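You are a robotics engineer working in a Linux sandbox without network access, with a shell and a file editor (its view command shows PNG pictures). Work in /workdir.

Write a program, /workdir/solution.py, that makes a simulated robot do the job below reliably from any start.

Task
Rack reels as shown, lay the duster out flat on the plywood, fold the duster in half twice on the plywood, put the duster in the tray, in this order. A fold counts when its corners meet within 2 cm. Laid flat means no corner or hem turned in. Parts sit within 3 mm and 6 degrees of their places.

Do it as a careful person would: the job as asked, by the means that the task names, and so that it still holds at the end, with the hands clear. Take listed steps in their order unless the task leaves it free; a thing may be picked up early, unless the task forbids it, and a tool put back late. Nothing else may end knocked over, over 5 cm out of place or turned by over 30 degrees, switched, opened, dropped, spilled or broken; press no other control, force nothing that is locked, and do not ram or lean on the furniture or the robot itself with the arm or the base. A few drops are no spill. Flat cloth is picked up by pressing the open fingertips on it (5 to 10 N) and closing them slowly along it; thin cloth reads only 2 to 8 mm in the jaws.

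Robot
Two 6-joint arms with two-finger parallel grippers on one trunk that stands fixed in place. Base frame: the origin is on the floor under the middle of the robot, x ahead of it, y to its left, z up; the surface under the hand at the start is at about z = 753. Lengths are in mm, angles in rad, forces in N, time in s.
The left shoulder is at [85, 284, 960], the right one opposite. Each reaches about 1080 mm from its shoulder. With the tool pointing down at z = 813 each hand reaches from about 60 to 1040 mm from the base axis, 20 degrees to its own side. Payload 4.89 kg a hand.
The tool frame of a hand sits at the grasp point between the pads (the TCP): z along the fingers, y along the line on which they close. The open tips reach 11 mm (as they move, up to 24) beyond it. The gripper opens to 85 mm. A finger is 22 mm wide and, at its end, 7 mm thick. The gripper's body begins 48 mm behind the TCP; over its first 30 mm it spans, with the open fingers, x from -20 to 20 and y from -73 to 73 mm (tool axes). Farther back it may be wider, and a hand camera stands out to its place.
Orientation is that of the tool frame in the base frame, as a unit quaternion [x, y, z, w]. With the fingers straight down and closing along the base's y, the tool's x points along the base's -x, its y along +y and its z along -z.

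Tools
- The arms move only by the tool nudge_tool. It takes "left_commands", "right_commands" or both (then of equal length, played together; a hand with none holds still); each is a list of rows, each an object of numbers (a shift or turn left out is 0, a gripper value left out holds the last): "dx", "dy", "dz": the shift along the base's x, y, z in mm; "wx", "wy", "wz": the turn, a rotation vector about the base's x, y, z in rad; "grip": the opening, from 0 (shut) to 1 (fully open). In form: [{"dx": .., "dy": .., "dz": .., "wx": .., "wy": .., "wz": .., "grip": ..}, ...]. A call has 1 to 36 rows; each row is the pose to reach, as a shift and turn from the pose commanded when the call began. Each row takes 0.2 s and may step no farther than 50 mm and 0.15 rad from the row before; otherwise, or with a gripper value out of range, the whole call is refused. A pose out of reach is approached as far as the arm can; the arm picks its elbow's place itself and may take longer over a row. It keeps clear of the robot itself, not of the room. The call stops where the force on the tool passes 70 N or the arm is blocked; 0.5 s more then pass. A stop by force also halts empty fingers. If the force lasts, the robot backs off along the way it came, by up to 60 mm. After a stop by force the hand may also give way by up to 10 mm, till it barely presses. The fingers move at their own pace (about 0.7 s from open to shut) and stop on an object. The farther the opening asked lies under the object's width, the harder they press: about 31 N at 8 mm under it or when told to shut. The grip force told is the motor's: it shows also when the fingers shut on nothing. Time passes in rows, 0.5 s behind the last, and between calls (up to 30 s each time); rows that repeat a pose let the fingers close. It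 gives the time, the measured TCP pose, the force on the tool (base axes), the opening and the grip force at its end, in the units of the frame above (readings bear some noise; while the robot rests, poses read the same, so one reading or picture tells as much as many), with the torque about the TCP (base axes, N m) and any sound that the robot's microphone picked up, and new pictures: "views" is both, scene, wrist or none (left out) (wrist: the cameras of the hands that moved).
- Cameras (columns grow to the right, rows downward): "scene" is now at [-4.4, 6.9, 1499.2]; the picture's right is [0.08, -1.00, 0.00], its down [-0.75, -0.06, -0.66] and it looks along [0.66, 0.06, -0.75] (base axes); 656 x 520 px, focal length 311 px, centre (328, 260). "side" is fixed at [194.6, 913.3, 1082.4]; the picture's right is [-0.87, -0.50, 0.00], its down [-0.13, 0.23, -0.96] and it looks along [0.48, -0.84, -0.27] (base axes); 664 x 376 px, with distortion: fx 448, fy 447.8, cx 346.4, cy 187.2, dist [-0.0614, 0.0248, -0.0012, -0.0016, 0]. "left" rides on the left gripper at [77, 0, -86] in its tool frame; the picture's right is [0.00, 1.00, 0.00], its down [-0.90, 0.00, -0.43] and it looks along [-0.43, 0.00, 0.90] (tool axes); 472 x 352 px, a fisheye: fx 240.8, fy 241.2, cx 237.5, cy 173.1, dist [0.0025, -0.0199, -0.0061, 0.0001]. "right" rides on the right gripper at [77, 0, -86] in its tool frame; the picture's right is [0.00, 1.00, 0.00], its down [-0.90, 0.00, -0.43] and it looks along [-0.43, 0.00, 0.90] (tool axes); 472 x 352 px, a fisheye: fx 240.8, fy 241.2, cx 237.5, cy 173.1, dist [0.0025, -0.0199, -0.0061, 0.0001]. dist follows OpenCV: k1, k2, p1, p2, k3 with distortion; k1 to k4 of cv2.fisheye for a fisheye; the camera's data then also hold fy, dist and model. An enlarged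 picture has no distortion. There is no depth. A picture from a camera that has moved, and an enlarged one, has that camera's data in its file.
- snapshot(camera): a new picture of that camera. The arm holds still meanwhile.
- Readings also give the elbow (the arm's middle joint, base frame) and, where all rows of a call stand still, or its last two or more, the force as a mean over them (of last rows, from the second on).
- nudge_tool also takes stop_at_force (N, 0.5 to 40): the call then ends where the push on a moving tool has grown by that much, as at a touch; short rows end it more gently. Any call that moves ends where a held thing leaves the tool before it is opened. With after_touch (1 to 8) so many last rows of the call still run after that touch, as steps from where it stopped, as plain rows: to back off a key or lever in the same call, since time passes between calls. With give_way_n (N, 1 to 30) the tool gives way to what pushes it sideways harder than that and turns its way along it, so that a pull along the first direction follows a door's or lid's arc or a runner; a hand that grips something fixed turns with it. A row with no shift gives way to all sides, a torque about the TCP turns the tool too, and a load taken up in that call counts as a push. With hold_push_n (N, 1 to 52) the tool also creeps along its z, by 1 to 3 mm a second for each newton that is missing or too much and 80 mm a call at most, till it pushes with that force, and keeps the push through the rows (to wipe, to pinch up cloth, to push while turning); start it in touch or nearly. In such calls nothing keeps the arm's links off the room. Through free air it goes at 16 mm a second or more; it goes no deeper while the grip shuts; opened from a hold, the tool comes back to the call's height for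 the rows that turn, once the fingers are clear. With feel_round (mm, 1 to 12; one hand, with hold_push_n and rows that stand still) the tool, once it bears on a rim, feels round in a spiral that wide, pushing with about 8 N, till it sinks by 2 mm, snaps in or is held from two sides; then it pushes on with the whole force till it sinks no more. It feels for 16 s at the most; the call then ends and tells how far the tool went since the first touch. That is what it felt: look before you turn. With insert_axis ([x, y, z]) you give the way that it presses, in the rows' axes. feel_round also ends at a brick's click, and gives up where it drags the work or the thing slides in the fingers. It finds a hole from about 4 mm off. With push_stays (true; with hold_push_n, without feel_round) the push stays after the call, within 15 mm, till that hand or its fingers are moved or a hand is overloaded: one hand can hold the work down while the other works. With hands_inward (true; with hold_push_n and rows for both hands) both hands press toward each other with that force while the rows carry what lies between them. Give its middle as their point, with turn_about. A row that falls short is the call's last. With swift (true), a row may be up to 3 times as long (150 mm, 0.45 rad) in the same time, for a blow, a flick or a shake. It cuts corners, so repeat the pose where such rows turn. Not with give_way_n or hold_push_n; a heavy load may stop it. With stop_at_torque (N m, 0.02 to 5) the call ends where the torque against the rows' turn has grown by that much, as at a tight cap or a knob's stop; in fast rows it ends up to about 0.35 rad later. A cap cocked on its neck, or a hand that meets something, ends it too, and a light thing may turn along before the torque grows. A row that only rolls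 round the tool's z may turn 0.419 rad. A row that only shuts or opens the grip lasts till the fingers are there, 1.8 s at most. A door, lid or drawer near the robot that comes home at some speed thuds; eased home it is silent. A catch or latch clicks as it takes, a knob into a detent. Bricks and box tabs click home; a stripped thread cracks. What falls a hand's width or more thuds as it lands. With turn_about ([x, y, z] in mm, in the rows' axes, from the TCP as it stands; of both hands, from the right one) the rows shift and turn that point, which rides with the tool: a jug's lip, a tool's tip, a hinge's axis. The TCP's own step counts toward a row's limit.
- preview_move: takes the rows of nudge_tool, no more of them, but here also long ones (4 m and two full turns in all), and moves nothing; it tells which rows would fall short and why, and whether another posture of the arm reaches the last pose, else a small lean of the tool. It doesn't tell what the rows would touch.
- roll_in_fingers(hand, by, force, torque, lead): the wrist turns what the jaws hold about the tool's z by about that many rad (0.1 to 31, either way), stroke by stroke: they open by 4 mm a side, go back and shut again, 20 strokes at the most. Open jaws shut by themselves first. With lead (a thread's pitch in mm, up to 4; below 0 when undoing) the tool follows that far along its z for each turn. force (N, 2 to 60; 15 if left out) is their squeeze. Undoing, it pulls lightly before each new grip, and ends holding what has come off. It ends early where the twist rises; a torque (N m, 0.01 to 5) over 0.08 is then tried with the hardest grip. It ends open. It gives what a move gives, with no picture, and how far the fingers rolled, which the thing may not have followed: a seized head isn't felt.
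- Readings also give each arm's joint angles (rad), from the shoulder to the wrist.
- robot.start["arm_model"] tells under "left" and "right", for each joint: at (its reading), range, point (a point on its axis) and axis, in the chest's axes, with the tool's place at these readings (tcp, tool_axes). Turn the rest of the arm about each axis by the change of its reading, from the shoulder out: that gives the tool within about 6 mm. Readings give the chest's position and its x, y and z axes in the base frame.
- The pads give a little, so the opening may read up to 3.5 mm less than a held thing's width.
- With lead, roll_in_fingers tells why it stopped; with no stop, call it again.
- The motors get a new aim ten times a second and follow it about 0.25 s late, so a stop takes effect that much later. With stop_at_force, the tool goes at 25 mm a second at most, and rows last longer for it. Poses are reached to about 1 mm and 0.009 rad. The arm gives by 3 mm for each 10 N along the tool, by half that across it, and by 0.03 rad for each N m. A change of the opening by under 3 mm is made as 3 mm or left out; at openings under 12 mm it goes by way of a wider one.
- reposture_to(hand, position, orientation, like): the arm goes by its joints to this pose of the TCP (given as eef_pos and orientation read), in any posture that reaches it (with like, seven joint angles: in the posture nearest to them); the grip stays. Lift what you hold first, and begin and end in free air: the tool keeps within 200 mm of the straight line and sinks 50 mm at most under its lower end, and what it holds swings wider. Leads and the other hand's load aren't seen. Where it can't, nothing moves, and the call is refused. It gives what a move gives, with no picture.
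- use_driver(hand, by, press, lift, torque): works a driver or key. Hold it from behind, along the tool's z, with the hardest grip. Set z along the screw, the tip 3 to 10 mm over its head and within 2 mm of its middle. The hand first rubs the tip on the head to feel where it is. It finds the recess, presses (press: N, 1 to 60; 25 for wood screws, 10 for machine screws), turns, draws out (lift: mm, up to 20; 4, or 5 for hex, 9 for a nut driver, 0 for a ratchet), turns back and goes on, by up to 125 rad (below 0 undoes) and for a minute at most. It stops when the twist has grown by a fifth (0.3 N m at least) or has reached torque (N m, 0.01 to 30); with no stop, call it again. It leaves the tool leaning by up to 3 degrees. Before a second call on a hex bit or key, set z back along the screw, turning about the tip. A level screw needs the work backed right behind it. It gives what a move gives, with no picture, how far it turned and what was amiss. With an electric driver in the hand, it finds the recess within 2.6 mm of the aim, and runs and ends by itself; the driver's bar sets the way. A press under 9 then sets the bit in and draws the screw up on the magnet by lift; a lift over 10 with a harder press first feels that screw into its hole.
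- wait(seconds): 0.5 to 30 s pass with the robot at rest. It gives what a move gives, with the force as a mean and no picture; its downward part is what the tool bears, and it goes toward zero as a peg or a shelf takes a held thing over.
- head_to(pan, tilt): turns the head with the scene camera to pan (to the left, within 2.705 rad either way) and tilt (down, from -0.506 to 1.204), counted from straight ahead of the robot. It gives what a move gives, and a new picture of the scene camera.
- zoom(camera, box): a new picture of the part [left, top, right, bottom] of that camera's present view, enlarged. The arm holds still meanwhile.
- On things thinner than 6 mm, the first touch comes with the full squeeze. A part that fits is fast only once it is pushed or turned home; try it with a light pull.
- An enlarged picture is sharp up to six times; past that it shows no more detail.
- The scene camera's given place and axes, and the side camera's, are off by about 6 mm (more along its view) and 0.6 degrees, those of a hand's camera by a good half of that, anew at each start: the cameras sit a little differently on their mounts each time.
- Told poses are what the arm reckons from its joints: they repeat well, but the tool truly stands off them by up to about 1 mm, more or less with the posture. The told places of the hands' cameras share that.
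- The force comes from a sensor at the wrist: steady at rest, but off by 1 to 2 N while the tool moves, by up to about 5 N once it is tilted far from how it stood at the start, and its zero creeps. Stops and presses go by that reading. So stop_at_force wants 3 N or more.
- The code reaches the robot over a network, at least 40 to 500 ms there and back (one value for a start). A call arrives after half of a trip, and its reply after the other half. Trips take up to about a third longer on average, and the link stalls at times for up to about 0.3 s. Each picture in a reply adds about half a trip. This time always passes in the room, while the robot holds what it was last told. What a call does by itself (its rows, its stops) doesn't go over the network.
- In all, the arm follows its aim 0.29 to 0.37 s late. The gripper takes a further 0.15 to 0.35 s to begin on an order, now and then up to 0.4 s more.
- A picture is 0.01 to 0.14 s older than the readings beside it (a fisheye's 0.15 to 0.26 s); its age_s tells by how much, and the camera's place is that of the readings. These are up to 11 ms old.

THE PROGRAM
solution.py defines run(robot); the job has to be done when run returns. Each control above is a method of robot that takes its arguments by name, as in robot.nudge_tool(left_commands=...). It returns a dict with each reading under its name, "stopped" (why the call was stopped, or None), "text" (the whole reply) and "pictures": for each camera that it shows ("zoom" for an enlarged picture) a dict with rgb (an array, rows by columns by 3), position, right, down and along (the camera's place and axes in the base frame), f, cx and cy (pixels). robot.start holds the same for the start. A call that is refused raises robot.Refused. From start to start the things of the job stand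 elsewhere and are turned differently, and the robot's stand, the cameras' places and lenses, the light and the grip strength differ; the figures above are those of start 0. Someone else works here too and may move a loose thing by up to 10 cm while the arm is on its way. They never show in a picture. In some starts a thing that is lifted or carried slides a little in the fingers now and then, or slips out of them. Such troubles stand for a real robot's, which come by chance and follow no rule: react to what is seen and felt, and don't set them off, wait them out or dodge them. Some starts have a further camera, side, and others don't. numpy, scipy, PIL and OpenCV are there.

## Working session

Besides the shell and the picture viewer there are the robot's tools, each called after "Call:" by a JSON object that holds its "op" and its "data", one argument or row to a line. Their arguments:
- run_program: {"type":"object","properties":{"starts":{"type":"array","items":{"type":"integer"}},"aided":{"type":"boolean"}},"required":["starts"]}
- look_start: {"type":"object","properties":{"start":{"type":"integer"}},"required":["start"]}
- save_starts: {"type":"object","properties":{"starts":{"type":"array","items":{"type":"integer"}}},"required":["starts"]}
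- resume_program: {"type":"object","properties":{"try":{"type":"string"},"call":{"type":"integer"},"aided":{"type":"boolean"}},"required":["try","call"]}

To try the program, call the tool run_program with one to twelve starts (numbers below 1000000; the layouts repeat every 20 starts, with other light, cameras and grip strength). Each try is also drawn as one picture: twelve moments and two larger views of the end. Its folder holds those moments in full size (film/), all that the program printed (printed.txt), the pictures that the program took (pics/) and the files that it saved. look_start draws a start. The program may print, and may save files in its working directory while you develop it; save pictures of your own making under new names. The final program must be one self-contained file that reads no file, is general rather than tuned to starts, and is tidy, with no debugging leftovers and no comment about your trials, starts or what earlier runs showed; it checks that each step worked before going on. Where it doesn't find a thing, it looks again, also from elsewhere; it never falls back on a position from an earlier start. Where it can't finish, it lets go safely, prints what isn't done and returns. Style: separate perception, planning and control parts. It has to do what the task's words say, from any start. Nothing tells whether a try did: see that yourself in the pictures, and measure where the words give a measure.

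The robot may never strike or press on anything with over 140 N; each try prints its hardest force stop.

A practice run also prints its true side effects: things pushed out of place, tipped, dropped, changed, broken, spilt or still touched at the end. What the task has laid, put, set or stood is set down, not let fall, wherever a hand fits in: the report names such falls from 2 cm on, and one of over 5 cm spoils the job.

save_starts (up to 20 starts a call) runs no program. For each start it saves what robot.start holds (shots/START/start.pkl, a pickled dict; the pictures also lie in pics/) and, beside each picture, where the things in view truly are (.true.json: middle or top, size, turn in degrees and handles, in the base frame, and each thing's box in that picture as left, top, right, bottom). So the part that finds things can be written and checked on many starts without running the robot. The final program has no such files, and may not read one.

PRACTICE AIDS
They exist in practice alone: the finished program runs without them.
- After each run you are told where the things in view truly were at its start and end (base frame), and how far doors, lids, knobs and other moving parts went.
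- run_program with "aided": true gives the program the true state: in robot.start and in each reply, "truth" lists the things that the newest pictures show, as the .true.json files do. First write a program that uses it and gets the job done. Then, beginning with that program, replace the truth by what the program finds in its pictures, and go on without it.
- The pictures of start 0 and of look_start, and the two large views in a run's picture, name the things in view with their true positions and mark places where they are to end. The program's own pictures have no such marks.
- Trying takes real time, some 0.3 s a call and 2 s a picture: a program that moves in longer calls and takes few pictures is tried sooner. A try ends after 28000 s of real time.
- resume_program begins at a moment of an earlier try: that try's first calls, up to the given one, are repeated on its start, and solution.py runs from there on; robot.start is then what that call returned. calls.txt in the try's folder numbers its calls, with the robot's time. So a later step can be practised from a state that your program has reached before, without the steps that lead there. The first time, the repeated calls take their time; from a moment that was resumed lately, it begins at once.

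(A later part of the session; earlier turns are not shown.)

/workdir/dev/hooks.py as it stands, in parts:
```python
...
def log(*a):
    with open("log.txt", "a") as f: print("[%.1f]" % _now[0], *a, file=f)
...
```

Call:
{"op": "run_program", "data": {
  "starts": [6,7,16,11,12,15,19,2],
  "aided": true
}}

```text
start 6: the program ran to its end; ended at 301 s after 103 calls; force stops 0; side effects: none; picture: runs/020_start6/film.png
truly, at the start (base frame, mm): reel rack middle [810.0, 194.0, 797.0], turned -98.0 degrees; large red reel middle [445.0, 281.0, 762.0], turned -31.0 degrees; large green reel middle [642.0, 168.0, 762.0], turned -92.0 degrees; large blue reel middle [598.0, 355.0, 762.0], turned 10.0 degrees; medium red reel middle [545.0, 127.0, 762.0], turned -144.0 degrees; medium green reel middle [692.0, 265.0, 762.0], turned 172.0 degrees; medium blue reel middle [545.0, 236.0, 762.0], turned -143.0 degrees; small red reel middle [490.0, 390.0, 762.0], turned 52.0 degrees; small green reel middle [724.0, 378.0, 762.0], turned -28.0 degrees; small blue reel middle [460.0, 171.0, 762.0], turned -57.0 degrees; duster middle [751.0, -142.0, 771.0], its own corners [[703.0, -99.0, 756.0], [703.0, -211.0, 756.0], [808.0, -257.0, 758.0], [763.0, -2.0, 762.0]], 36% lying open; plywood top [655.0, -110.0, 753.0], turned -90.0 degrees; tray top [578.0, -452.0, 754.0], turned -90.0 degrees; tray middle [578.0, -452.0, 765.0], turned -90.0 degrees; shard middle [808.0, -476.0, 757.0], turned 147.0 degrees; shard middle [783.0, -516.0, 754.0], turned 168.0 degrees
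truly, at the end (base frame, mm): reel rack middle [810.0, 194.0, 797.0], turned -98.0 degrees; large red reel middle [445.0, 281.0, 762.0], turned -31.0 degrees; large green reel middle [642.0, 168.0, 762.0], turned -92.0 degrees; large blue reel middle [598.0, 355.0, 762.0], turned 10.0 degrees; medium red reel middle [545.0, 127.0, 762.0], turned -144.0 degrees; medium green reel middle [692.0, 265.0, 762.0], turned 172.0 degrees; medium blue reel middle [545.0, 236.0, 762.0], turned -143.0 degrees; small red reel middle [490.0, 390.0, 762.0], turned 52.0 degrees; small green reel middle [724.0, 378.0, 762.0], turned -28.0 degrees; small blue reel middle [460.0, 171.0, 762.0], turned -57.0 degrees; duster middle [587.0, -441.0, 766.0], its own corners [[516.0, -520.0, 765.0], [520.0, -521.0, 759.0], [514.0, -513.0, 757.0], [508.0, -509.0, 773.0]], 26% lying open; plywood top [655.0, -110.0, 753.0], turned -90.0 degrees; tray top [578.0, -452.0, 754.0], turned -90.0 degrees; tray middle [578.0, -452.0, 765.0], turned -90.0 degrees; plug middle [716.0, -595.0, 768.0], turned 67.0 degrees; wire coil middle [778.0, -598.0, 800.0], turned -83.0 degrees

start 7: the program ran to its end; ended at 170 s after 70 calls; force stops 0; side effects: none; picture: runs/020_start7/film.png
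truly, at the start (base frame, mm): reel rack middle [743.0, 297.0, 795.0], turned 88.0 degrees; large red reel middle [625.0, 305.0, 762.0], turned -119.0 degrees; large green reel middle [584.0, 200.0, 762.0], turned -57.0 degrees; large blue reel middle [636.0, 417.0, 762.0], turned -7.0 degrees; medium red reel middle [472.0, 404.0, 762.0], turned -54.0 degrees; medium green reel middle [543.0, 439.0, 762.0], turned -96.0 degrees; medium blue reel middle [841.0, 285.0, 762.0], turned 47.0 degrees; small red reel middle [550.0, 315.0, 762.0], turned -114.0 degrees; small green reel middle [485.0, 244.0, 762.0], turned 23.0 degrees; small blue reel middle [494.0, 167.0, 763.0], turned -39.0 degrees; duster middle [711.0, -9.0, 771.0], its own corners [[673.0, 35.0, 756.0], [668.0, -77.0, 759.0], [769.0, -127.0, 757.0], [720.0, 129.0, 757.0]], 36% lying open; plywood top [655.0, -60.0, 753.0], turned -90.0 degrees; tray top [563.0, -404.0, 754.0], turned -88.0 degrees; tray middle [563.0, -404.0, 765.0], turned -88.0 degrees; leaflet middle [997.0, 193.0, 883.0], turned -90.0 degrees
truly, at the end (base frame, mm): reel rack middle [743.0, 297.0, 795.0], turned 88.0 degrees; large red reel middle [625.0, 305.0, 762.0], turned -119.0 degrees; large green reel middle [584.0, 200.0, 762.0], turned -57.0 degrees; large blue reel middle [636.0, 417.0, 762.0], turned -7.0 degrees; medium red reel middle [472.0, 404.0, 762.0], turned -54.0 degrees; medium green reel middle [543.0, 439.0, 762.0], turned -96.0 degrees; medium blue reel middle [841.0, 285.0, 762.0], turned 47.0 degrees; small red reel middle [550.0, 315.0, 762.0], turned -114.0 degrees; small green reel middle [485.0, 244.0, 762.0], turned 23.0 degrees; small blue reel middle [494.0, 167.0, 763.0], turned -39.0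 degrees; duster middle [563.0, -391.0, 767.0], its own corners [[486.0, -462.0, 775.0], [500.0, -461.0, 757.0], [493.0, -467.0, 761.0], [497.0, -472.0, 765.0]], 26% lying open; plywood top [655.0, -60.0, 753.0], turned -90.0 degrees; tray top [563.0, -404.0, 754.0], turned -88.0 degrees; tray middle [563.0, -404.0, 765.0], turned -88.0 degrees; plug middle [716.0, -545.0, 768.0], turned 67.0 degrees; wire coil middle [778.0, -548.0, 800.0], turned -83.0 degrees

start 16: the program ran to its end; ended at 725 s after 243 calls; force stops 0; side effects: none; picture: runs/020_start16/film.png
truly, at the start (base frame, mm): reel rack middle [694.0, 244.0, 795.0], turned -91.0 degrees; large red reel middle [576.0, 286.0, 762.0], turned -9.0 degrees; large green reel middle [555.0, 159.0, 762.0], turned -86.0 degrees; large blue reel middle [593.0, 368.0, 762.0], turned 79.0 degrees; medium red reel middle [467.0, 299.0, 762.0], turned -166.0 degrees; medium green reel middle [797.0, 331.0, 762.0], turned -14.0 degrees; medium blue reel middle [788.0, 199.0, 762.0], turned -75.0 degrees; small red reel middle [519.0, 387.0, 762.0], turned -13.0 degrees; small green reel middle [427.0, 237.0, 762.0], turned 101.0 degrees; small blue reel middle [445.0, 144.0, 762.0], turned 46.0 degrees; duster middle [624.0, -72.0, 771.0], its own corners [[602.0, -22.0, 756.0], [556.0, -119.0, 756.0], [641.0, -203.0, 757.0], [672.0, 53.0, 757.0]], 35% lying open; plywood top [605.0, -110.0, 753.0], turned -90.0 degrees; tray top [528.0, -452.0, 754.0], turned -90.0 degrees; tray middle [528.0, -452.0, 765.0], turned -90.0 degrees
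truly, at the end (base frame, mm): reel rack middle [694.0, 244.0, 795.0], turned -91.0 degrees; large red reel middle [576.0, 286.0, 762.0], turned -9.0 degrees; large green reel middle [555.0, 159.0, 762.0], turned -86.0 degrees; large blue reel middle [593.0, 368.0, 762.0], turned 79.0 degrees; medium red reel middle [467.0, 299.0, 762.0], turned -166.0 degrees; medium green reel middle [797.0, 331.0, 762.0], turned -14.0 degrees; medium blue reel middle [788.0, 199.0, 762.0], turned -75.0 degrees; small red reel middle [519.0, 387.0, 762.0], turned -13.0 degrees; small green reel middle [427.0, 237.0, 762.0], turned 101.0 degrees; small blue reel middle [445.0, 144.0, 762.0], turned 46.0 degrees; duster middle [624.0, -156.0, 768.0], its own corners [[553.0, -124.0, 784.0], [484.0, -116.0, 756.0], [562.0, -117.0, 757.0], [675.0, -144.0, 756.0]], 34% lying open; plywood top [605.0, -110.0, 753.0], turned -90.0 degrees; tray top [528.0, -452.0, 754.0], turned -90.0 degrees; tray middle [528.0, -452.0, 765.0], turned -90.0 degrees; plug middle [666.0, -595.0, 768.0], turned 67.0 degrees; wire coil middle [729.0, -598.0, 800.0], turned -83.0 degrees
Traceback (most recent call last):
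  File "solution.py", line 1313, in run
    try: _dev(_Spy(robot))
         ~~~~^^^^^^^^^^^^^
  File "solution.py", line 1344, in _dev
    Folding(arms).run()
    ~~~~~~~~~~~~~~~~~^^
  File "solution.py", line 1115, in run
    raise GiveUp("the duster did not take the shape asked for")
<run_path>.GiveUp: the duster did not take the shape asked for

start 11: the program ran to its end; ended at 680 s after 241 calls; force stops 0; side effects: none; picture: runs/020_start11/film.png
truly, at the start (base frame, mm): reel rack middle [840.0, 302.0, 795.0], turned -104.0 degrees; large red reel middle [716.0, 294.0, 762.0], turned -59.0 degrees; large green reel middle [698.0, 204.0, 762.0], turned -101.0 degrees; large blue reel middle [719.0, 400.0, 762.0], turned 87.0 degrees; medium red reel middle [588.0, 212.0, 762.0], turned 64.0 degrees; medium green reel middle [592.0, 369.0, 762.0], turned 22.0 degrees; medium blue reel middle [624.0, 284.0, 762.0], turned -102.0 degrees; small red reel middle [523.0, 380.0, 762.0], turned -33.0 degrees; small green reel middle [651.0, 442.0, 762.0], turned 111.0 degrees; small blue reel middle [543.0, 287.0, 762.0], turned 58.0 degrees; duster middle [727.0, -50.0, 770.0], its own corners [[702.0, 0.0, 756.0], [670.0, -106.0, 758.0], [752.0, -187.0, 759.0], [799.0, 80.0, 757.0]], 39% lying open; plywood top [705.0, -60.0, 753.0], turned -90.0 degrees; tray top [628.0, -402.0, 754.0], turned -90.0 degrees; tray middle [628.0, -402.0, 765.0], turned -90.0 degrees; shard middle [858.0, -426.0, 757.0], turned 147.0 degrees
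truly, at the end (base frame, mm): reel rack middle [840.0, 302.0, 795.0], turned -104.0 degrees; large red reel middle [716.0, 294.0, 762.0], turned -59.0 degrees; large green reel middle [698.0, 204.0, 762.0], turned -101.0 degrees; large blue reel middle [719.0, 400.0, 762.0], turned 87.0 degrees; medium red reel middle [588.0, 212.0, 762.0], turned 64.0 degrees; medium green reel middle [592.0, 369.0, 762.0], turned 22.0 degrees; medium blue reel middle [624.0, 284.0, 762.0], turned -102.0 degrees; small red reel middle [523.0, 380.0, 762.0], turned -33.0 degrees; small green reel middle [651.0, 442.0, 762.0], turned 111.0 degrees; small blue reel middle [543.0, 287.0, 762.0], turned 58.0 degrees; duster middle [691.0, -49.0, 768.0], its own corners [[663.0, -58.0, 756.0], [852.0, -175.0, 756.0], [715.0, -107.0, 756.0], [543.0, 91.0, 756.0]], 47% lying open; plywood top [705.0, -60.0, 753.0], turned -90.0 degrees; tray top [628.0, -402.0, 754.0], turned -90.0 degrees; tray middle [628.0, -402.0, 765.0], turned -90.0 degrees
Traceback (most recent call last):
  File "solution.py", line 1313, in run
    try: _dev(_Spy(robot))
         ~~~~^^^^^^^^^^^^^
  File "solution.py", line 1344, in _dev
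    Folding(arms).run()
    ~~~~~~~~~~~~~~~~~^^
  File "solution.py", line 1115, in run
    raise GiveUp("the duster did not take the shape asked for")
<run_path>.GiveUp: the duster did not take the shape asked for

start 12: the program ran to its end; ended at 444 s after 200 calls; force stops 0; side effects: none; picture: runs/020_start12/film.png
truly, at the start (base frame, mm): reel rack middle [643.0, 253.0, 795.0], turned -92.0 degrees; large red reel middle [551.0, 244.0, 762.0], turned -79.0 degrees; large green reel middle [559.0, 163.0, 762.0], turned -95.0 degrees; large blue reel middle [494.0, 352.0, 762.0], turned -114.0 degrees; medium red reel middle [492.0, 152.0, 762.0], turned -90.0 degrees; medium green reel middle [742.0, 199.0, 762.0], turned 57.0 degrees; medium blue reel middle [442.0, 248.0, 762.0], turned 4.0 degrees; small red reel middle [363.0, 376.0, 762.0], turned -143.0 degrees; small green reel middle [372.0, 192.0, 762.0], turned -158.0 degrees; small blue reel middle [379.0, 278.0, 762.0], turned 115.0 degrees; duster middle [617.0, -72.0, 771.0], its own corners [[564.0, -53.0, 756.0], [607.0, -153.0, 758.0], [725.0, -149.0, 758.0], [580.0, 63.0, 757.0]], 37% lying open; plywood top [555.0, -110.0, 753.0], turned -90.0 degrees; tray top [478.0, -452.0, 754.0], turned -90.0 degrees; shard middle [708.0, -476.0, 757.0], turned 147.0 degrees; tray middle [478.0, -452.0, 765.0], turned -90.0 degrees; leaflet middle [891.0, 137.0, 883.0], turned -90.0 degrees
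truly, at the end (base frame, mm): reel rack middle [643.0, 253.0, 795.0], turned -92.0 degrees; large red reel middle [551.0, 244.0, 762.0], turned -79.0 degrees; large green reel middle [559.0, 163.0, 762.0], turned -95.0 degrees; large blue reel middle [494.0, 352.0, 762.0], turned -114.0 degrees; medium red reel middle [492.0, 152.0, 762.0], turned -90.0 degrees; medium green reel middle [742.0, 199.0, 762.0], turned 57.0 degrees; medium blue reel middle [442.0, 248.0, 762.0], turned 4.0 degrees; small red reel middle [363.0, 376.0, 762.0], turned -143.0 degrees; small green reel middle [372.0, 192.0, 762.0], turned -158.0 degrees; small blue reel middle [379.0, 278.0, 762.0], turned 115.0 degrees; duster middle [431.0, -226.0, 765.0], its own corners [[352.0, -291.0, 775.0], [354.0, -299.0, 758.0], [353.0, -299.0, 764.0], [356.0, -306.0, 774.0]], 26% lying open; plywood top [555.0, -110.0, 753.0], turned -90.0 degrees; tray top [478.0, -452.0, 754.0], turned -90.0 degrees; tray middle [478.0, -452.0, 765.0], turned -90.0 degrees; plug middle [616.0, -595.0, 768.0], turned 67.0 degrees; wire coil middle [678.0, -598.0, 800.0], turned -83.0 degrees
Traceback (most recent call last):
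  File "solution.py", line 1313, in run
    try: _dev(_Spy(robot))
         ~~~~^^^^^^^^^^^^^
  File "solution.py", line 1344, in _dev
    Folding(arms).run()
    ~~~~~~~~~~~~~~~~~^^
  File "solution.py", line 1115, in run
    raise GiveUp("the duster did not take the shape asked for")
<run_path>.GiveUp: the duster did not take the shape asked for

start 15: the program ran to its end; ended at 178 s after 70 calls; force stops 0; side effects: none; picture: runs/020_start15/film.png
truly, at the start (base frame, mm): reel rack middle [863.0, 323.0, 795.0], turned 85.0 degrees; large red reel middle [685.0, 343.0, 762.0], turned -86.0 degrees; large green reel middle [757.0, 299.0, 762.0], turned -92.0 degrees; large blue reel middle [763.0, 394.0, 762.0], turned -98.0 degrees; medium red reel middle [589.0, 258.0, 762.0], turned -91.0 degrees; medium green reel middle [615.0, 425.0, 762.0], turned -97.0 degrees; medium blue reel middle [733.0, 484.0, 762.0], turned 30.0 degrees; small red reel middle [526.0, 468.0, 762.0], turned -5.0 degrees; small green reel middle [571.0, 358.0, 762.0], turned -5.0 degrees; small blue reel middle [517.0, 257.0, 762.0], turned -120.0 degrees; duster middle [696.0, 4.0, 773.0], its own corners [[638.0, 37.0, 756.0], [669.0, -71.0, 756.0], [788.0, -90.0, 756.0], [646.0, 118.0, 756.0]], 33% lying open; plywood top [705.0, -10.0, 753.0], turned -90.0 degrees; tray top [611.0, -356.0, 754.0], turned -89.0 degrees; tray middle [611.0, -356.0, 765.0], turned -89.0 degrees
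truly, at the end (base frame, mm): reel rack middle [863.0, 323.0, 795.0], turned 85.0 degrees; large red reel middle [685.0, 343.0, 762.0], turned -86.0 degrees; large green reel middle [757.0, 299.0, 762.0], turned -92.0 degrees; large blue reel middle [763.0, 394.0, 762.0], turned -98.0 degrees; medium red reel middle [589.0, 258.0, 762.0], turned -91.0 degrees; medium green reel middle [615.0, 425.0, 762.0], turned -97.0 degrees; medium blue reel middle [733.0, 484.0, 762.0], turned 30.0 degrees; small red reel middle [526.0, 468.0, 762.0], turned -5.0 degrees; small green reel middle [571.0, 358.0, 762.0], turned -5.0 degrees; small blue reel middle [517.0, 257.0, 762.0], turned -120.0 degrees; duster middle [618.0, -346.0, 766.0], its own corners [[538.0, -413.0, 776.0], [540.0, -411.0, 757.0], [541.0, -420.0, 761.0], [545.0, -424.0, 775.0]], 26% lying open; plywood top [705.0, -10.0, 753.0], turned -90.0 degrees; tray top [611.0, -356.0, 754.0], turned -89.0 degrees; tray middle [611.0, -356.0, 765.0], turned -89.0 degrees; plug middle [766.0, -495.0, 768.0], turned 67.0 degrees; wire coil middle [828.0, -498.0, 800.0], turned -83.0 degrees

start 19: the program ran to its end; ended at 170 s after 70 calls; force stops 0; side effects: none; picture: runs/020_start19/film.png
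truly, at the start (base frame, mm): reel rack middle [755.0, 395.0, 795.0], turned -90.0 degrees; large red reel middle [841.0, 418.0, 762.0], turned -98.0 degrees; large green reel middle [611.0, 336.0, 762.0], turned -98.0 degrees; large blue reel middle [563.0, 465.0, 762.0], turned -85.0 degrees; medium red reel middle [481.0, 275.0, 762.0], turned 120.0 degrees; medium green reel middle [462.0, 403.0, 762.0], turned -61.0 degrees; medium blue reel middle [647.0, 455.0, 762.0], turned -38.0 degrees; small red reel middle [707.0, 546.0, 762.0], turned -112.0 degrees; small green reel middle [488.0, 339.0, 762.0], turned 97.0 degrees; small blue reel middle [458.0, 519.0, 762.0], turned -146.0 degrees; duster middle [719.0, 60.0, 773.0], its own corners [[660.0, 93.0, 756.0], [690.0, -15.0, 756.0], [820.0, -32.0, 758.0], [664.0, 177.0, 756.0]], 33% lying open; plywood top [655.0, 40.0, 753.0], turned -90.0 degrees; tray top [561.0, -308.0, 754.0], turned -89.0 degrees; tray middle [561.0, -308.0, 765.0], turned -89.0 degrees; shard middle [808.0, -326.0, 757.0], turned 147.0 degrees; shard middle [783.0, -366.0, 754.0], turned 168.0 degrees
truly, at the end (base frame, mm): reel rack middle [755.0, 395.0, 795.0], turned -90.0 degrees; large red reel middle [841.0, 418.0, 762.0], turned -98.0 degrees; large green reel middle [611.0, 336.0, 762.0], turned -98.0 degrees; large blue reel middle [563.0, 465.0, 762.0], turned -85.0 degrees; medium red reel middle [481.0, 275.0, 762.0], turned 120.0 degrees; medium green reel middle [462.0, 403.0, 762.0], turned -61.0 degrees; medium blue reel middle [647.0, 455.0, 762.0], turned -38.0 degrees; small red reel middle [707.0, 546.0, 762.0], turned -112.0 degrees; small green reel middle [488.0, 339.0, 762.0], turned 97.0 degrees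; small blue reel middle [458.0, 519.0, 762.0], turned -146.0 degrees; duster middle [565.0, -299.0, 766.0], its own corners [[487.0, -364.0, 775.0], [493.0, -371.0, 757.0], [492.0, -372.0, 763.0], [494.0, -379.0, 767.0]], 26% lying open; plywood top [655.0, 40.0, 753.0], turned -90.0 degrees; tray top [561.0, -308.0, 754.0], turned -89.0 degrees; tray middle [561.0, -308.0, 765.0], turned -89.0 degrees; plug middle [716.0, -445.0, 768.0], turned 67.0 degrees; wire coil middle [778.0, -448.0, 800.0], turned -83.0 degrees

start 2: the program ran to its end; ended at 152 s after 59 calls; force stops 0; side effects: none; picture: runs/020_start2/film.png
truly, at the start (base frame, mm): reel rack middle [839.0, 442.0, 795.0], turned -86.0 degrees; large red reel middle [729.0, 441.0, 762.0], turned -90.0 degrees; large green reel middle [710.0, 355.0, 762.0], turned -88.0 degrees; large blue reel middle [729.0, 540.0, 762.0], turned -77.0 degrees; medium red reel middle [555.0, 321.0, 764.0], turned 141.0 degrees; medium green reel middle [610.0, 566.0, 762.0], turned -7.0 degrees; medium blue reel middle [619.0, 463.0, 762.0], turned -75.0 degrees; small red reel middle [537.0, 562.0, 762.0], turned -83.0 degrees; small green reel middle [538.0, 485.0, 762.0], turned 32.0 degrees; small blue reel middle [529.0, 390.0, 762.0], turned -67.0 degrees; duster middle [719.0, 56.0, 771.0], its own corners [[683.0, 93.0, 756.0], [662.0, -6.0, 756.0], [779.0, -77.0, 757.0], [744.0, 188.0, 757.0]], 37% lying open; plywood top [705.0, 90.0, 753.0], turned -90.0 degrees; tray top [628.0, -252.0, 754.0], turned -90.0 degrees; tray middle [628.0, -252.0, 765.0], turned -90.0 degrees
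truly, at the end (base frame, mm): reel rack middle [839.0, 442.0, 795.0], turned -86.0 degrees; large red reel middle [729.0, 441.0, 762.0], turned -90.0 degrees; large green reel middle [710.0, 355.0, 762.0], turned -88.0 degrees; large blue reel middle [729.0, 540.0, 762.0], turned -77.0 degrees; medium red reel middle [555.0, 321.0, 764.0], turned 141.0 degrees; medium green reel middle [610.0, 566.0, 762.0], turned -7.0 degrees; medium blue reel middle [619.0, 463.0, 762.0], turned -75.0 degrees; small red reel middle [537.0, 562.0, 762.0], turned -83.0 degrees; small green reel middle [538.0, 485.0, 762.0], turned 32.0 degrees; small blue reel middle [529.0, 390.0, 762.0], turned -67.0 degrees; duster middle [637.0, -241.0, 766.0], its own corners [[560.0, -308.0, 787.0], [568.0, -305.0, 766.0], [569.0, -321.0, 769.0], [563.0, -320.0, 776.0]], 26% lying open; plywood top [705.0, 90.0, 753.0], turned -90.0 degrees; tray top [628.0, -252.0, 754.0], turned -90.0 degrees; tray middle [628.0, -252.0, 765.0], turned -90.0 degrees; plug middle [766.0, -395.0, 768.0], turned 67.0 degrees; wire coil middle [829.0, -398.0, 800.0], turned -83.0 degrees
```

```bash
cd /workdir; cat > dev/sum.py <<'E'
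import sys,glob,re,ast,numpy as np
for d in sorted(glob.glob(f'/workdir/runs/{sys.argv[1]}_start*'),key=lambda d:int(d.split('start')[1])):
    print('==',d.split('/')[-1]); line=''
    for l in open(d+'/log.txt'):
        l=l.rstrip(); w=l.split()
        if len(w)<2: continue
        if w[1]=='TRUE':
            try: C,top,op=ast.literal_eval(l.split(None,3)[3])
            except Exception: continue
            C=np.array(C)[:,:2]; D=np.linalg.norm(C[:,None]-C,axis=2); k=int(w[2]); print(line); line=f'{w[0]} after step {k}: open {op} top {top:.0f}'
            if op<0.7 and k==1: line+=f' miss L {(C[3]-C[0]).tolist()} R {(C[2]-C[1]).tolist()}'
            if k>=2: line+=f' {(C-C[1])[[0,3,2]].tolist()} MAX {D.max():.0f}'
        elif w[1]=='look': line+=' | '+' '.join(w[2:]).split('[[')[0].replace('area ','').replace('sides ','').replace('diag ','')+w[-1][0]
        elif w[1]=='pressed': line+=' | p'+str([round(float(x.split(',')[2])) for x in re.findall(r'array\(\[(.*?)\]',l)])
        elif w[1]=='closed': line+=' g'+str(re.findall(r': ([\d.]+)',l)).replace("'",'')
        elif w[1]=='hanging': line+=' T'+w[5]
        elif w[1] in('TROUBLE','landed','things') or 'Traceback' in l or 'Error' in l or 'GiveUp' in l: line+=' | '+' '.join(w[1:])[:130]
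        elif w[1]=='tray' and w[2]=='again': line+=' | again '+' '.join(w[3:]).split('(')[0]
        elif w[1]=='corners': line+=' c'+str(re.findall(r'\), ([\d.]+)\)',l)[:3]).replace("'",'')
    print(line)
E
python3 dev/sum.py 020
```

```text
== 020_start2
 | things [737.6 57.5] [705.6 89.5] err [ 0.6 -0.5]
[40.8] after step 0: open 0.37 top 806 | 1 0.374 [157.1 229.1 143.4 165.6] [263.7 225.8] F c[0.39, 0.41, 2.17] | p[-1, 0] g[6.5, 5.7] T-0.2,
[72.3] after step 0: open 0.98 top 763 | 1 1.009 [314.7 309.1 300. 306.4] [429.5 440.3] T | p[0, 0] g[4.6, 6.1]
[94.7] after step 1: open 0.51 top 771 miss L [-3, -6] R [8, -6] | 2 0.511 [309.1 152.4 318.8 152.2] [348.9 348.9] T | p[2] g[8.4]
[114.0] after step 2: open 0.26 top 786 [[2, 9], [3, -3], [8, -6]] MAX 16 | 3 0.241 [151.3 145.2 146.5 150.9] [209.8 210.1] T | p[4] g[8.7] | again [1.5 0.8]  | landed [-0.3 -0.9 0.4] [0.2, 1.3, 2.3]
[151.5] after step 3: open 0.26 top 787 [[-8, -3], [-5, -15], [1, -16]] MAX 16 | 4 0.253 [158.8 151. 146.1 151.7] [213.3 216. ] T
== 020_start6
 | things [ 764.5 -130.5] [ 654.5 -106.5] err [-0.5 3.5]
[41.4] after step 0: open 0.36 top 814 | 1 0.366 [195. 183.1 139.8 166.1] [257.2 220.9] F c[0.94, 1.06, 2.06] | p[0, 0] g[4.4, 4.0] T1.1,
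[73.1] after step 0: open 0.88 top 768 | 1 0.915 [319.2 284. 297.9 276.8] [415.6 418. ] F c[1.3, 1.69, 1.78] | p[-3] g[4.4]
[109.5] after step 0: open 0.52 top 795 | 1 0.533 [127.5 245.9 130.2 385. ] [332. 335.2] F c[0.52, 2.56] | p[-3] g[4.8]
[145.5] after step 0: open 0.55 top 791 | 1 0.569 [131.1 251.5 124.4 386. ] [338.2 335.3] F c[0.45, 2.18] | p[-2] g[4.0]
[181.6] after step 0: open 0.53 top 790 | 1 0.541 [230.2 190.6 312.6 231.5] [393.6 269.2] F c[0.32, 0.71, 0.97] | p[0, 1] g[5.6, 5.2] T-0.3,
[214.1] after step 0: open 0.99 top 767 | 1 1.021 [315.4 312.4 299.6 309.7] [440.7 433.9] T | p[0, 1] g[6.4, 6.0]
[238.8] after step 1: open 0.52 top 769 miss L [-1, 6] R [-7, 2] | 2 0.510 [310.1 153.3 318.9 152.7] [350.2 349.2] T | p[3] g[6.4]
[262.0] after step 2: open 0.26 top 785 [[-4, 0], [-7, 13], [-7, 3]] MAX 15 | 3 0.250 [153.7 150.4 145.2 149.9] [213.2 210.4] T | p[2] g[8.8] | again [ 3. -3.]  | landed [0.2 0.5 1. ] [0.7, 0.4, 2.3]
[300.4] after step 3: open 0.26 top 788 [[-4, 1], [-12, 12], [-6, 8]] MAX 17 | 4 0.260 [154.1 152.8 144.7 152.8] [214.7 212.7] T
== 020_start7
 | things [725.6 0.7] [655.6 -59.3] err [0.6 0.7]
[37.2] after step 0: open 0.36 top 812 | 1 0.361 [216.8 145. 162.1 150.4] [218.2 257. ] F c[0.26, 0.32, 1.63] | p[-1, -1] g[7.3, 4.4] T-0.8,
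[65.5] after step 0: open 0.98 top 762 | 1 1.004 [314.8 307.4 295.7 304.7] [432.5 431.9] F c[0.31, 0.37, 1.51] | p[-1, 0] g[4.4, 6.0] T0.0,
[92.0] after step 0: open 0.99 top 762 | 1 1.015 [302.9 312.3 314.5 311.7] [441. 436.8] T | p[-1, 0] g[4.4, 6.5]
[113.8] after step 1: open 0.51 top 774 miss L [5, -11] R [6, 0] | 2 0.500 [307.3 152. 314.8 151.3] [347.8 344.3] T | p[2] g[7.5]
[136.4] after step 2: open 0.26 top 784 [[0, 7], [6, -6], [3, -1]] MAX 14 | 3 0.250 [155.2 147.4 143.1 151.7] [213.1 209.2] T | p[3] g[9.9] | again [-13.9 2.4]  | landed [ 0.4 -0.2 0.4] [0.8, 0.7, 3.2]
[169.5] after step 3: open 0.26 top 786 [[-14, -1], [-3, -11], [-7, -6]] MAX 15 | 4 0.262 [151.2 152.7 147.9 153.9] [214.7 213.6] T
== 020_start11
 | things [746.6 -48.3] [706.6 -60.3] err [ 1.6 -0.3]
[37.5] after step 0: open 0.39 top 805 | 1 0.390 [229. 142.7 162.1 170.4] [225.4 266.7] F c[0.42, 0.46, 1.91] | p[0, 0] g[6.3, 6.3] T0.6,
[66.1] after step 0: open 0.92 top 778 | 1 0.939 [316.4 293.1 299.4 285.4] [425.5 419.1] F c[0.5, 0.65, 1.38] | p[0] g[5.3]
[101.6] after step 0: open 0.41 top 804 | 1 0.427 [219.3 266.9 133.6 257.8] [381.3 213.2] F c[0.76, 1.06, 3.33] | p[9, 6] g[7.6, 6.3] | TROUBLE a move was cut short: stopped in row 15 (right hand): the held thing left the tool; the commanded pose is now the measured
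[138.8] after step 0: open 0.27 top 799 | 1 0.281 [268.8 124.6 233.9 33.8] [248.4 270.1] F c[1.67, 2.34, 2.56] | p[7] g[6.9]
[174.1] after step 0: open 0.38 top 790 | 1 0.388 [274.2 97.1 256.3 158.8] [341.1 235. ] F c[1.87, 2.25, 2.39] | p[4] g[4.3]
[205.9] after step 0: open 0.39 top 797 | 1 0.409 [274.7 98.2 272.1 155.7] [326.9 270.3] F c[0.64, 0.69, 0.82] | p[0, 4] g[5.9, 5.3] | TROUBLE the left hand did not reach its place
[243.9] after step 0: open 0.4 top 794 | 1 0.417 [386.2 45.7 367.8 14.2] [368.3 387.3] F c[0.92, 1.23, 1.24] | p[0, 2] g[7.6, 5.6] | TROUBLE a move was cut short: stopped in row 17 (left hand): the held thing left the tool; the commanded pose is now the measured 
[280.4] after step 0: open 0.32 top 799 | 1 0.328 [ 12. 336. 60.4 321.2] [340.6 318.7] F c[1.2, 1.92, 2.67] | p[5] g[7.3]
[315.8] after step 0: open 0.41 top 799 | 1 0.416 [341.8 36.9 288.5 217.3] [368.7 282.7] F c[1.62, 2.0, 2.78] | p[6] g[5.9]
[353.2] after step 0: open 0.39 top 792 | 1 0.398 [147.2 237.3 113.8 245. ] [229.5 311.1] F c[1.12, 2.12, 2.15] | p[7] g[8.2]
[386.0] after step 0: open 0.47 top 785 | 1 0.485 [139.9 244.5 268.5 237.7] [359.1 245.6] F c[0.5, 1.38, 2.29] | p[5] g[5.0]
[422.3] after step 0: open 0.32 top 794 | 1 0.312 [358.6 26.9 328.3 107. ] [369. 325.4] F c[0.69, 1.08, 1.38] | p[0] g[5.3]
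[454.2] after step 0: open 0.46 top 793 | 1 0.469 [132.8 251.1 176.1 270.7] [235.4 357.4] F c[0.81, 2.23, 2.42] | p[8] g[0.0] | TROUBLE the fingers did not take up the cloth as planned
[473.5] after step 0: open 0.46 top 793 | 1 0.469 [129.4 249.6 175.2 271.4] [235.3 354.9] F c[0.71, 2.16, 2.37] | p[6] g[4.3]
[504.6] after step 0: open 0.55 top 795 | 1 0.570 [151.2 278.1 111.6 331.3] [353. 306.7] F c[0.6, 4.22] | p[6] g[4.3]
[536.9] after step 0: open 0.54 top 799 | 1 0.547 [205. 309.2 34.1 381.8] [403.8 303.8] F c[0.49, 2.32, 2.36] | p[7] g[0.0] | TROUBLE the fingers did not take up the cloth as planned
[560.6] after step 0: open 0.54 top 799 | 1 0.542 [205. 306.1 35. 380.4] [403.7 299.6] F c[0.71, 2.18, 3.27] | p[6] g[4.0]
[592.4] after step 0: open 0.54 top 787 | 1 0.556 [294.5 149.2 367.1 102.7] [393. 306.8] F c[1.15, 3.72] | p[4] g[5.0]
[624.0] after step 0: open 0.64 top 788 | 1 0.653 [240. 311.9 118.7 306.7] [393.7 302. ] F c[0.55, 1.22, 2.75] | p[7] g[0.0] | TROUBLE the fingers did not take up the cloth as planned
[643.8] after step 0: open 0.64 top 787 | 1 0.651 [241. 309.7 242.1 176.3] [393.2 260.5] F c[0.67, 1.14, 2.65] | p[5] g[5.0]
[680.0] after step 0: open 0.47 top 805 | 1 0.469 [129.5 321.6 47.7 381.4] [391.1 327.2] F | Traceback (most recent call last): | GiveUp("the duster did not take the shape asked for") | the duster did not take the shape asked for
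== 020_start12
 | things [626.6 -59.3] [ 554.6 -109.3] err [-0.4 0.7]
[38.6] after step 0: open 0.37 top 807 | 1 0.384 [161.2 222.9 170.2 138.5] [253.8 228.7] F c[0.4, 0.5, 1.8] | p[-1, 1] g[4.4, 5.4] T-0.1,
[68.4] after step 0: open 0.97 top 768 | 1 0.997 [315.4 313.1 299.4 299.8] [431.7 436.2] T | p[0, 2] g[5.4, 5.1] | TROUBLE the left hand did not reach its place
[90.5] after step 1: open 0.51 top 767 miss L [-4, -2] R [-1, 0] | 2 0.506 [315.2 151.1 314.2 150.6] [348.6 349.4] T | p[3] g[8.2]
[112.6] after step 2: open 0.26 top 784 [[4, 8], [3, -7], [-2, 0]] MAX 15 | 3 0.247 [157.4 146.3 144.9 149.6] [213.2 209.6] T | p[2] g[33.3] | TROUBLE the fingers did not take up the cloth as planned
[135.0] after step 3: open 0.26 top 783 [[0, 6], [2, -9], [-2, -1]] MAX 15 | 4 0.248 [156.7 145.8 145.4 150.2] [213.2 209.6] T | 3 0.248 [156.7 145.8 145.4 150.2] [213.2 209.6] T | p[2] g[34.0] | TROUBLE the fingers did not take up the cloth as planned
[155.1] after step 3: open 0.26 top 782 [[-1, 6], [2, -8], [-3, -1]] MAX 14 | 4 0.248 [156.9 145.4 145.7 149.9] [213.3 209.4] T | 3 0.248 [156.9 145.4 145.7 149.9] [213.3 209.4] T | p[2] g[37.1] | TROUBLE the fingers did not take up the cloth as planned
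[175.4] after step 3: open 0.26 top 782 [[-2, 6], [1, -8], [-3, -1]] MAX 14 | 4 0.248 [157.8 145.6 146.1 149.4] [213.1 210.2] T | 3 0.248 [157.8 145.6 146.1 149.4] [213.1 210.2] T | p[1] g[37.7] | TROUBLE the fingers did not take up the cloth as planned
[195.7] after step 3: open 0.26 top 782 [[-1, 6], [2, -8], [-2, -1]] MAX 14 | 4 0.248 [157.2 147. 144.5 150.1] [213.4 209.8] T | 3 0.248 [157.2 147. 144.5 150.1] [213.4 209.8] T | p[2] g[37.1] | TROUBLE the fingers did not take up the cloth as planned
[216.0] after step 3: open 0.26 top 782 [[-2, 6], [1, -9], [-2, -1]] MAX 15 | 4 0.249 [156.9 146.7 145.5 150.3] [213.2 210.4] T | 3 0.249 [156.9 146.7 145.5 150.3] [213.2 210.4] T | p[1] g[42.2] | TROUBLE the fingers did not take up the cloth as planned
[234.8] after step 3: open 0.27 top 781 [[-2, 6], [1, -8], [-2, -1]] MAX 14 | 4 0.250 [156.7 146.9 146.1 150.3] [213.1 211. ] T | 3 0.250 [156.7 146.9 146.1 150.3] [213.1 211. ] T | p[2] g[45.6] | TROUBLE the fingers did not take up the cloth as planned
[253.5] after step 3: open 0.26 top 781 [[-2, 7], [2, -7], [-1, 0]] MAX 15 | 4 0.250 [157.2 147.7 145.4 150.4] [213.1 211.6] T | 3 0.250 [157.2 147.7 145.4 150.4] [213.1 211.6] T | p[2] g[43.2] | TROUBLE the fingers did not take up the cloth as planned
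[272.2] after step 3: open 0.26 top 781 [[-2, 7], [2, -8], [-1, -1]] MAX 16 | 4 0.250 [157.3 147. 146.9 149.9] [213.2 211.7] T | 3 0.250 [157.3 147. 146.9 149.9] [213.2 211.7] T | p[2] g[49.0] | TROUBLE the fingers did not take up the cloth as planned
[291.4] after step 3: open 0.26 top 781 [[-2, 8], [1, -7], [-2, 0]] MAX 15 | 4 0.251 [156.7 148.8 145.1 150.9] [213.5 211.7] T | 3 0.251 [156.7 148.8 145.1 150.9] [213.5 211.7] T | p[2] g[52.4] | TROUBLE the fingers did not take up the cloth as planned
[310.8] after step 3: open 0.26 top 781 [[-2, 8], [1, -7], [-2, 0]] MAX 15 | 4 0.250 [157.1 147.2 145.4 151.1] [213.5 211.2] T | 3 0.250 [157.1 147.2 145.4 151.1] [213.5 211.2] T | p[2] g[52.4] | TROUBLE the fingers did not take up the cloth as planned
[329.8] after step 3: open 0.26 top 781 [[-1, 7], [2, -8], [-1, -1]] MAX 15 | 4 0.251 [157.6 148. 144.9 151.9] [214. 211.7] T | 3 0.251 [157.6 148. 144.9 151.9] [214. 211.7] T | p[2] g[52.7] | TROUBLE the fingers did not take up the cloth as planned
[348.8] after step 3: open 0.26 top 781 [[-1, 7], [2, -8], [-1, -1]] MAX 15 | 4 0.251 [157.5 147.9 145. 151.9] [214. 211.7] T | 3 0.251 [157.5 147.9 145. 151.9] [214. 211.7] T | p[2] g[52.4] | TROUBLE the fingers did not take up the cloth as planned
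[367.8] after step 3: open 0.26 top 781 [[-2, 7], [2, -8], [-1, 0]] MAX 16 | 4 0.250 [157.4 148.5 144.9 150.5] [213.9 211. ] T | 3 0.250 [157.4 148.5 144.9 150.5] [213.9 211. ] T | p[2] g[52.4] | TROUBLE the fingers did not take up the cloth as planned
[386.9] after step 3: open 0.26 top 781 [[-2, 7], [2, -8], [-1, 0]] MAX 16 | 4 0.250 [157.1 146.4 146. 150.9] [213.4 211. ] T | 3 0.250 [157.1 146.4 146. 150.9] [213.4 211. ] T | p[3] g[52.4] | TROUBLE the fingers did not take up the cloth as planned
[405.9] after step 3: open 0.26 top 781 [[-2, 7], [2, -8], [-1, 0]] MAX 16 | 4 0.251 [157.5 148.7 144.7 151.3] [214. 211.7] T | 3 0.251 [157.5 148.7 144.7 151.3] [214. 211.7] T | p[2] g[52.7] | TROUBLE the fingers did not take up the cloth as planned
[425.0] after step 3: open 0.26 top 781 [[-2, 8], [2, -7], [-1, 0]] MAX 16 | 4 0.251 [156.7 149.8 145. 151.8] [214.4 211.9] T | 3 0.251 [156.7 149.8 145. 151.8] [214.4 211.9] T | p[6] g[52.4] | TROUBLE the fingers did not take up the cloth as planned
[443.9] after step 3: open 0.26 top 781 [[-2, 8], [2, -7], [-1, 0]] MAX 16 | 4 0.251 [156.9 148.4 144.6 150.9] [213.4 211.2] T | 3 0.251 [156.9 148.4 144.6 150.9] [213.4 211.2] T | Traceback (most recent call last): | GiveUp("the duster did not take the shape asked for") | the duster did not take the shape asked for
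== 020_start15
 | things [705.9 11.8] [703.9 -10.2] err [-1.1 -0.2]
[38.3] after step 0: open 0.33 top 810 | 1 0.328 [126.8 208.8 141.9 159.3] [247.3 203.8] F c[0.34, 0.77, 3.52] | p[0, 0] g[5.5, 3.9] T-0.4,
[68.7] after step 0: open 0.89 top 782 | 1 0.914 [315.6 285.5 302.6 279.3] [419.8 417.5] F c[0.3, 0.95, 1.3] | p[0, 0] g[3.9, 3.9] T0.1,
[100.1] after step 0: open 0.98 top 763 | 1 1.013 [314.6 311.4 299.2 311.9] [440.8 433.7] T | p[0, 0] g[3.9, 5.5]
[121.4] after step 1: open 0.51 top 771 miss L [0, -8] R [3, -4] | 2 0.508 [314.9 147.7 315. 150.5] [347.7 349.3] T | p[2] g[7.0]
[142.7] after step 2: open 0.26 top 786 [[4, 2], [7, -10], [2, -4]] MAX 12 | 3 0.256 [156.3 148.9 147.2 151.1] [216.1 210.5] T | p[3] g[9.0] | again [1.1 0.7]  | landed [-0.2 -0.5 0.3] [0.6, 0.8, 2.6]
[178.1] after step 3: open 0.26 top 783 [[-2, -2], [5, -13], [1, -9]] MAX 14 | 4 0.261 [161.2 151.9 143.9 153.5] [216. 215.3] T
== 020_start16
 | things [640.6 -69. ] [ 606.6 -111. ] err [ 1.6 -1. ]
[38.3] after step 0: open 0.35 top 809 | 1 0.350 [181.2 182.1 206.6 95.5] [254.6 213. ] F c[0.41, 0.45, 2.66] | p[0, 0] g[4.3, 4.3] T0.4,
[67.1] after step 0: open 0.92 top 774 | 1 0.958 [318.5 310.3 298.7 284.2] [426.4 429.8] F c[0.41, 1.18, 1.79] | p[0] g[4.3]
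[103.2] after step 0: open 0.41 top 786 | 1 0.423 [195. 295. 13.2 362.6] [372.9 290.6] F c[0.48, 1.63, 2.16] | p[2] g[8.1]
[137.9] after step 0: open 0.31 top 804 | 1 0.309 [138.8 314.1 36.5 223.6] [240.8 311.5] F c[1.99, 2.18, 2.39] | p[6] g[6.5]
[175.6] after step 0: open 0.32 top 806 | 1 0.320 [241. 48. 247.1 185.1] [270.1 252. ] F c[0.49, 1.84] | p[6] g[8.9]
[208.2] after step 0: open 0.4 top 788 | 1 0.403 [143.1 275.5 40.5 327.8] [323.4 297.1] F c[1.08, 1.99, 4.96] | p[0] g[4.9]
[240.1] after step 0: open 0.41 top 803 | 1 0.429 [397.2 17. 397.9 57.5] [393.5 404. ] F c[0.82, 1.45, 1.64] | p[-3] g[3.5]
[277.7] after step 0: open 0.31 top 795 | 1 0.315 [137.5 334.7 15.4 338.1] [346.5 332.2] F c[1.28, 1.88] | p[10] g[9.2]
[312.0] after step 0: open 0.24 top 811 | 1 0.244 [151.2 119.7 103.1 165.7] [194.5 182.2] F c[1.84, 2.54, 4.88] | p[0] g[3.5]
[348.3] after step 0: open 0.42 top 785 | 1 0.428 [307.3 26.5 315.5 179.9] [310.7 327. ] F c[0.54, 0.91, 1.37] | p[2] g[6.8]
[385.9] after step 0: open 0.31 top 817 | 1 0.314 [154.4 151. 234.1 118.8] [246.9 218.2] F c[0.51, 0.7, 1.62] | p[-2] g[4.3]
[422.0] after step 0: open 0.44 top 794 | 1 0.451 [325. 39.3 379. 85. ] [351.5 359.6] F c[0.61, 0.87, 1.11] | p[0, 3] g[4.3, 6.8] T0.3,
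[450.1] after step 0: open 0.37 top 800 | 1 0.369 [289.4 265.3 143.3 171.7] [296.8 286.3] F c[0.66, 3.33, 3.94] | p[0] g[4.9]
[478.8] after step 0: open 0.43 top 797 | 1 0.437 [367. 95.9 347.3 40.9] [346.3 378.4] F c[0.53, 2.25, 3.05] | p[-1] g[5.9]
[512.6] after step 0: open 0.6 top 790 | 1 0.608 [166. 261.9 203.6 305.3] [282.1 385.6] F c[0.47, 0.96, 2.43] | p[-1] g[7.3]
[551.0] after step 0: open 0.47 top 797 | 1 0.482 [181.3 306.3 55.8 306.3] [326.2 318.5] F c[0.56, 1.69] | p[2] g[6.5]
[581.8] after step 0: open 0.38 top 799 | 1 0.387 [116.9 247.3 78.3 271. ] [307.1 241.9] F c[0.82, 2.48, 2.58] | p[-3] g[6.5]
[615.0] after step 0: open 0.4 top 790 | 1 0.403 [260.1 130.9 218. 184.3] [353.9 194.9] F c[2.73, 3.21] | p[5] g[10.5]
[649.6] after step 0: open 0.33 top 830 | 1 0.341 [164.4 198.7 206.8 146.9] [299.2 195.3] F c[1.21, 1.43, 1.72] | p[6] g[8.1]
[688.0] after step 0: open 0.38 top 795 | 1 0.391 [249.6 89.6 248. 164. ] [310.6 236.8] F c[1.31, 1.36, 1.76] | p[6] g[7.3]
[725.0] after step 0: open 0.34 top 791 | 1 0.347 [210.2 134.9 204.2 167.6] [284.7 223.7] F | Traceback (most recent call last): | GiveUp("the duster did not take the shape asked for") | the duster did not take the shape asked for
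== 020_start19
 | things [728.8 69.8] [652.8 41.8] err [-2.2 1.8]
[37.1] after step 0: open 0.33 top 812 | 1 0.332 [157.2 190.8 141.3 161.8] [256.6 200.2] F c[0.32, 0.72, 1.19] | p[0, 0] g[5.2, 5.9] T-0.1,
[67.1] after step 0: open 0.95 top 773 | 1 0.976 [313.8 306.6 288.8 299.6] [424.7 429.6] F c[0.38, 0.5, 1.34] | p[0, 0] g[5.2, 5.2] T0.1,
[95.1] after step 0: open 0.99 top 762 | 1 1.018 [301.9 314.6 315.7 311.1] [440.2 438.8] T | p[-1, 0] g[4.1, 5.5]
[117.9] after step 1: open 0.5 top 775 miss L [5, -8] R [-2, 3] | 2 0.504 [304.8 152.2 318.2 150.1] [348.1 344.2] T | p[1] g[7.8]
[135.3] after step 2: open 0.26 top 787 [[-3, 13], [2, -3], [-3, 2]] MAX 17 | 3 0.249 [156. 146. 145.7 149.4] [211.7 210.3] T | p[1] g[9.2] | again [0.5 0.7]  | landed [-0.7 -0.2 0.6] [0.0, 0.0, 1.7]
[169.5] after step 3: open 0.26 top 784 [[-6, 7], [1, -8], [-1, -1]] MAX 17 | 4 0.270 [161.6 153.6 149.2 152. ] [218.1 217.6] T
```

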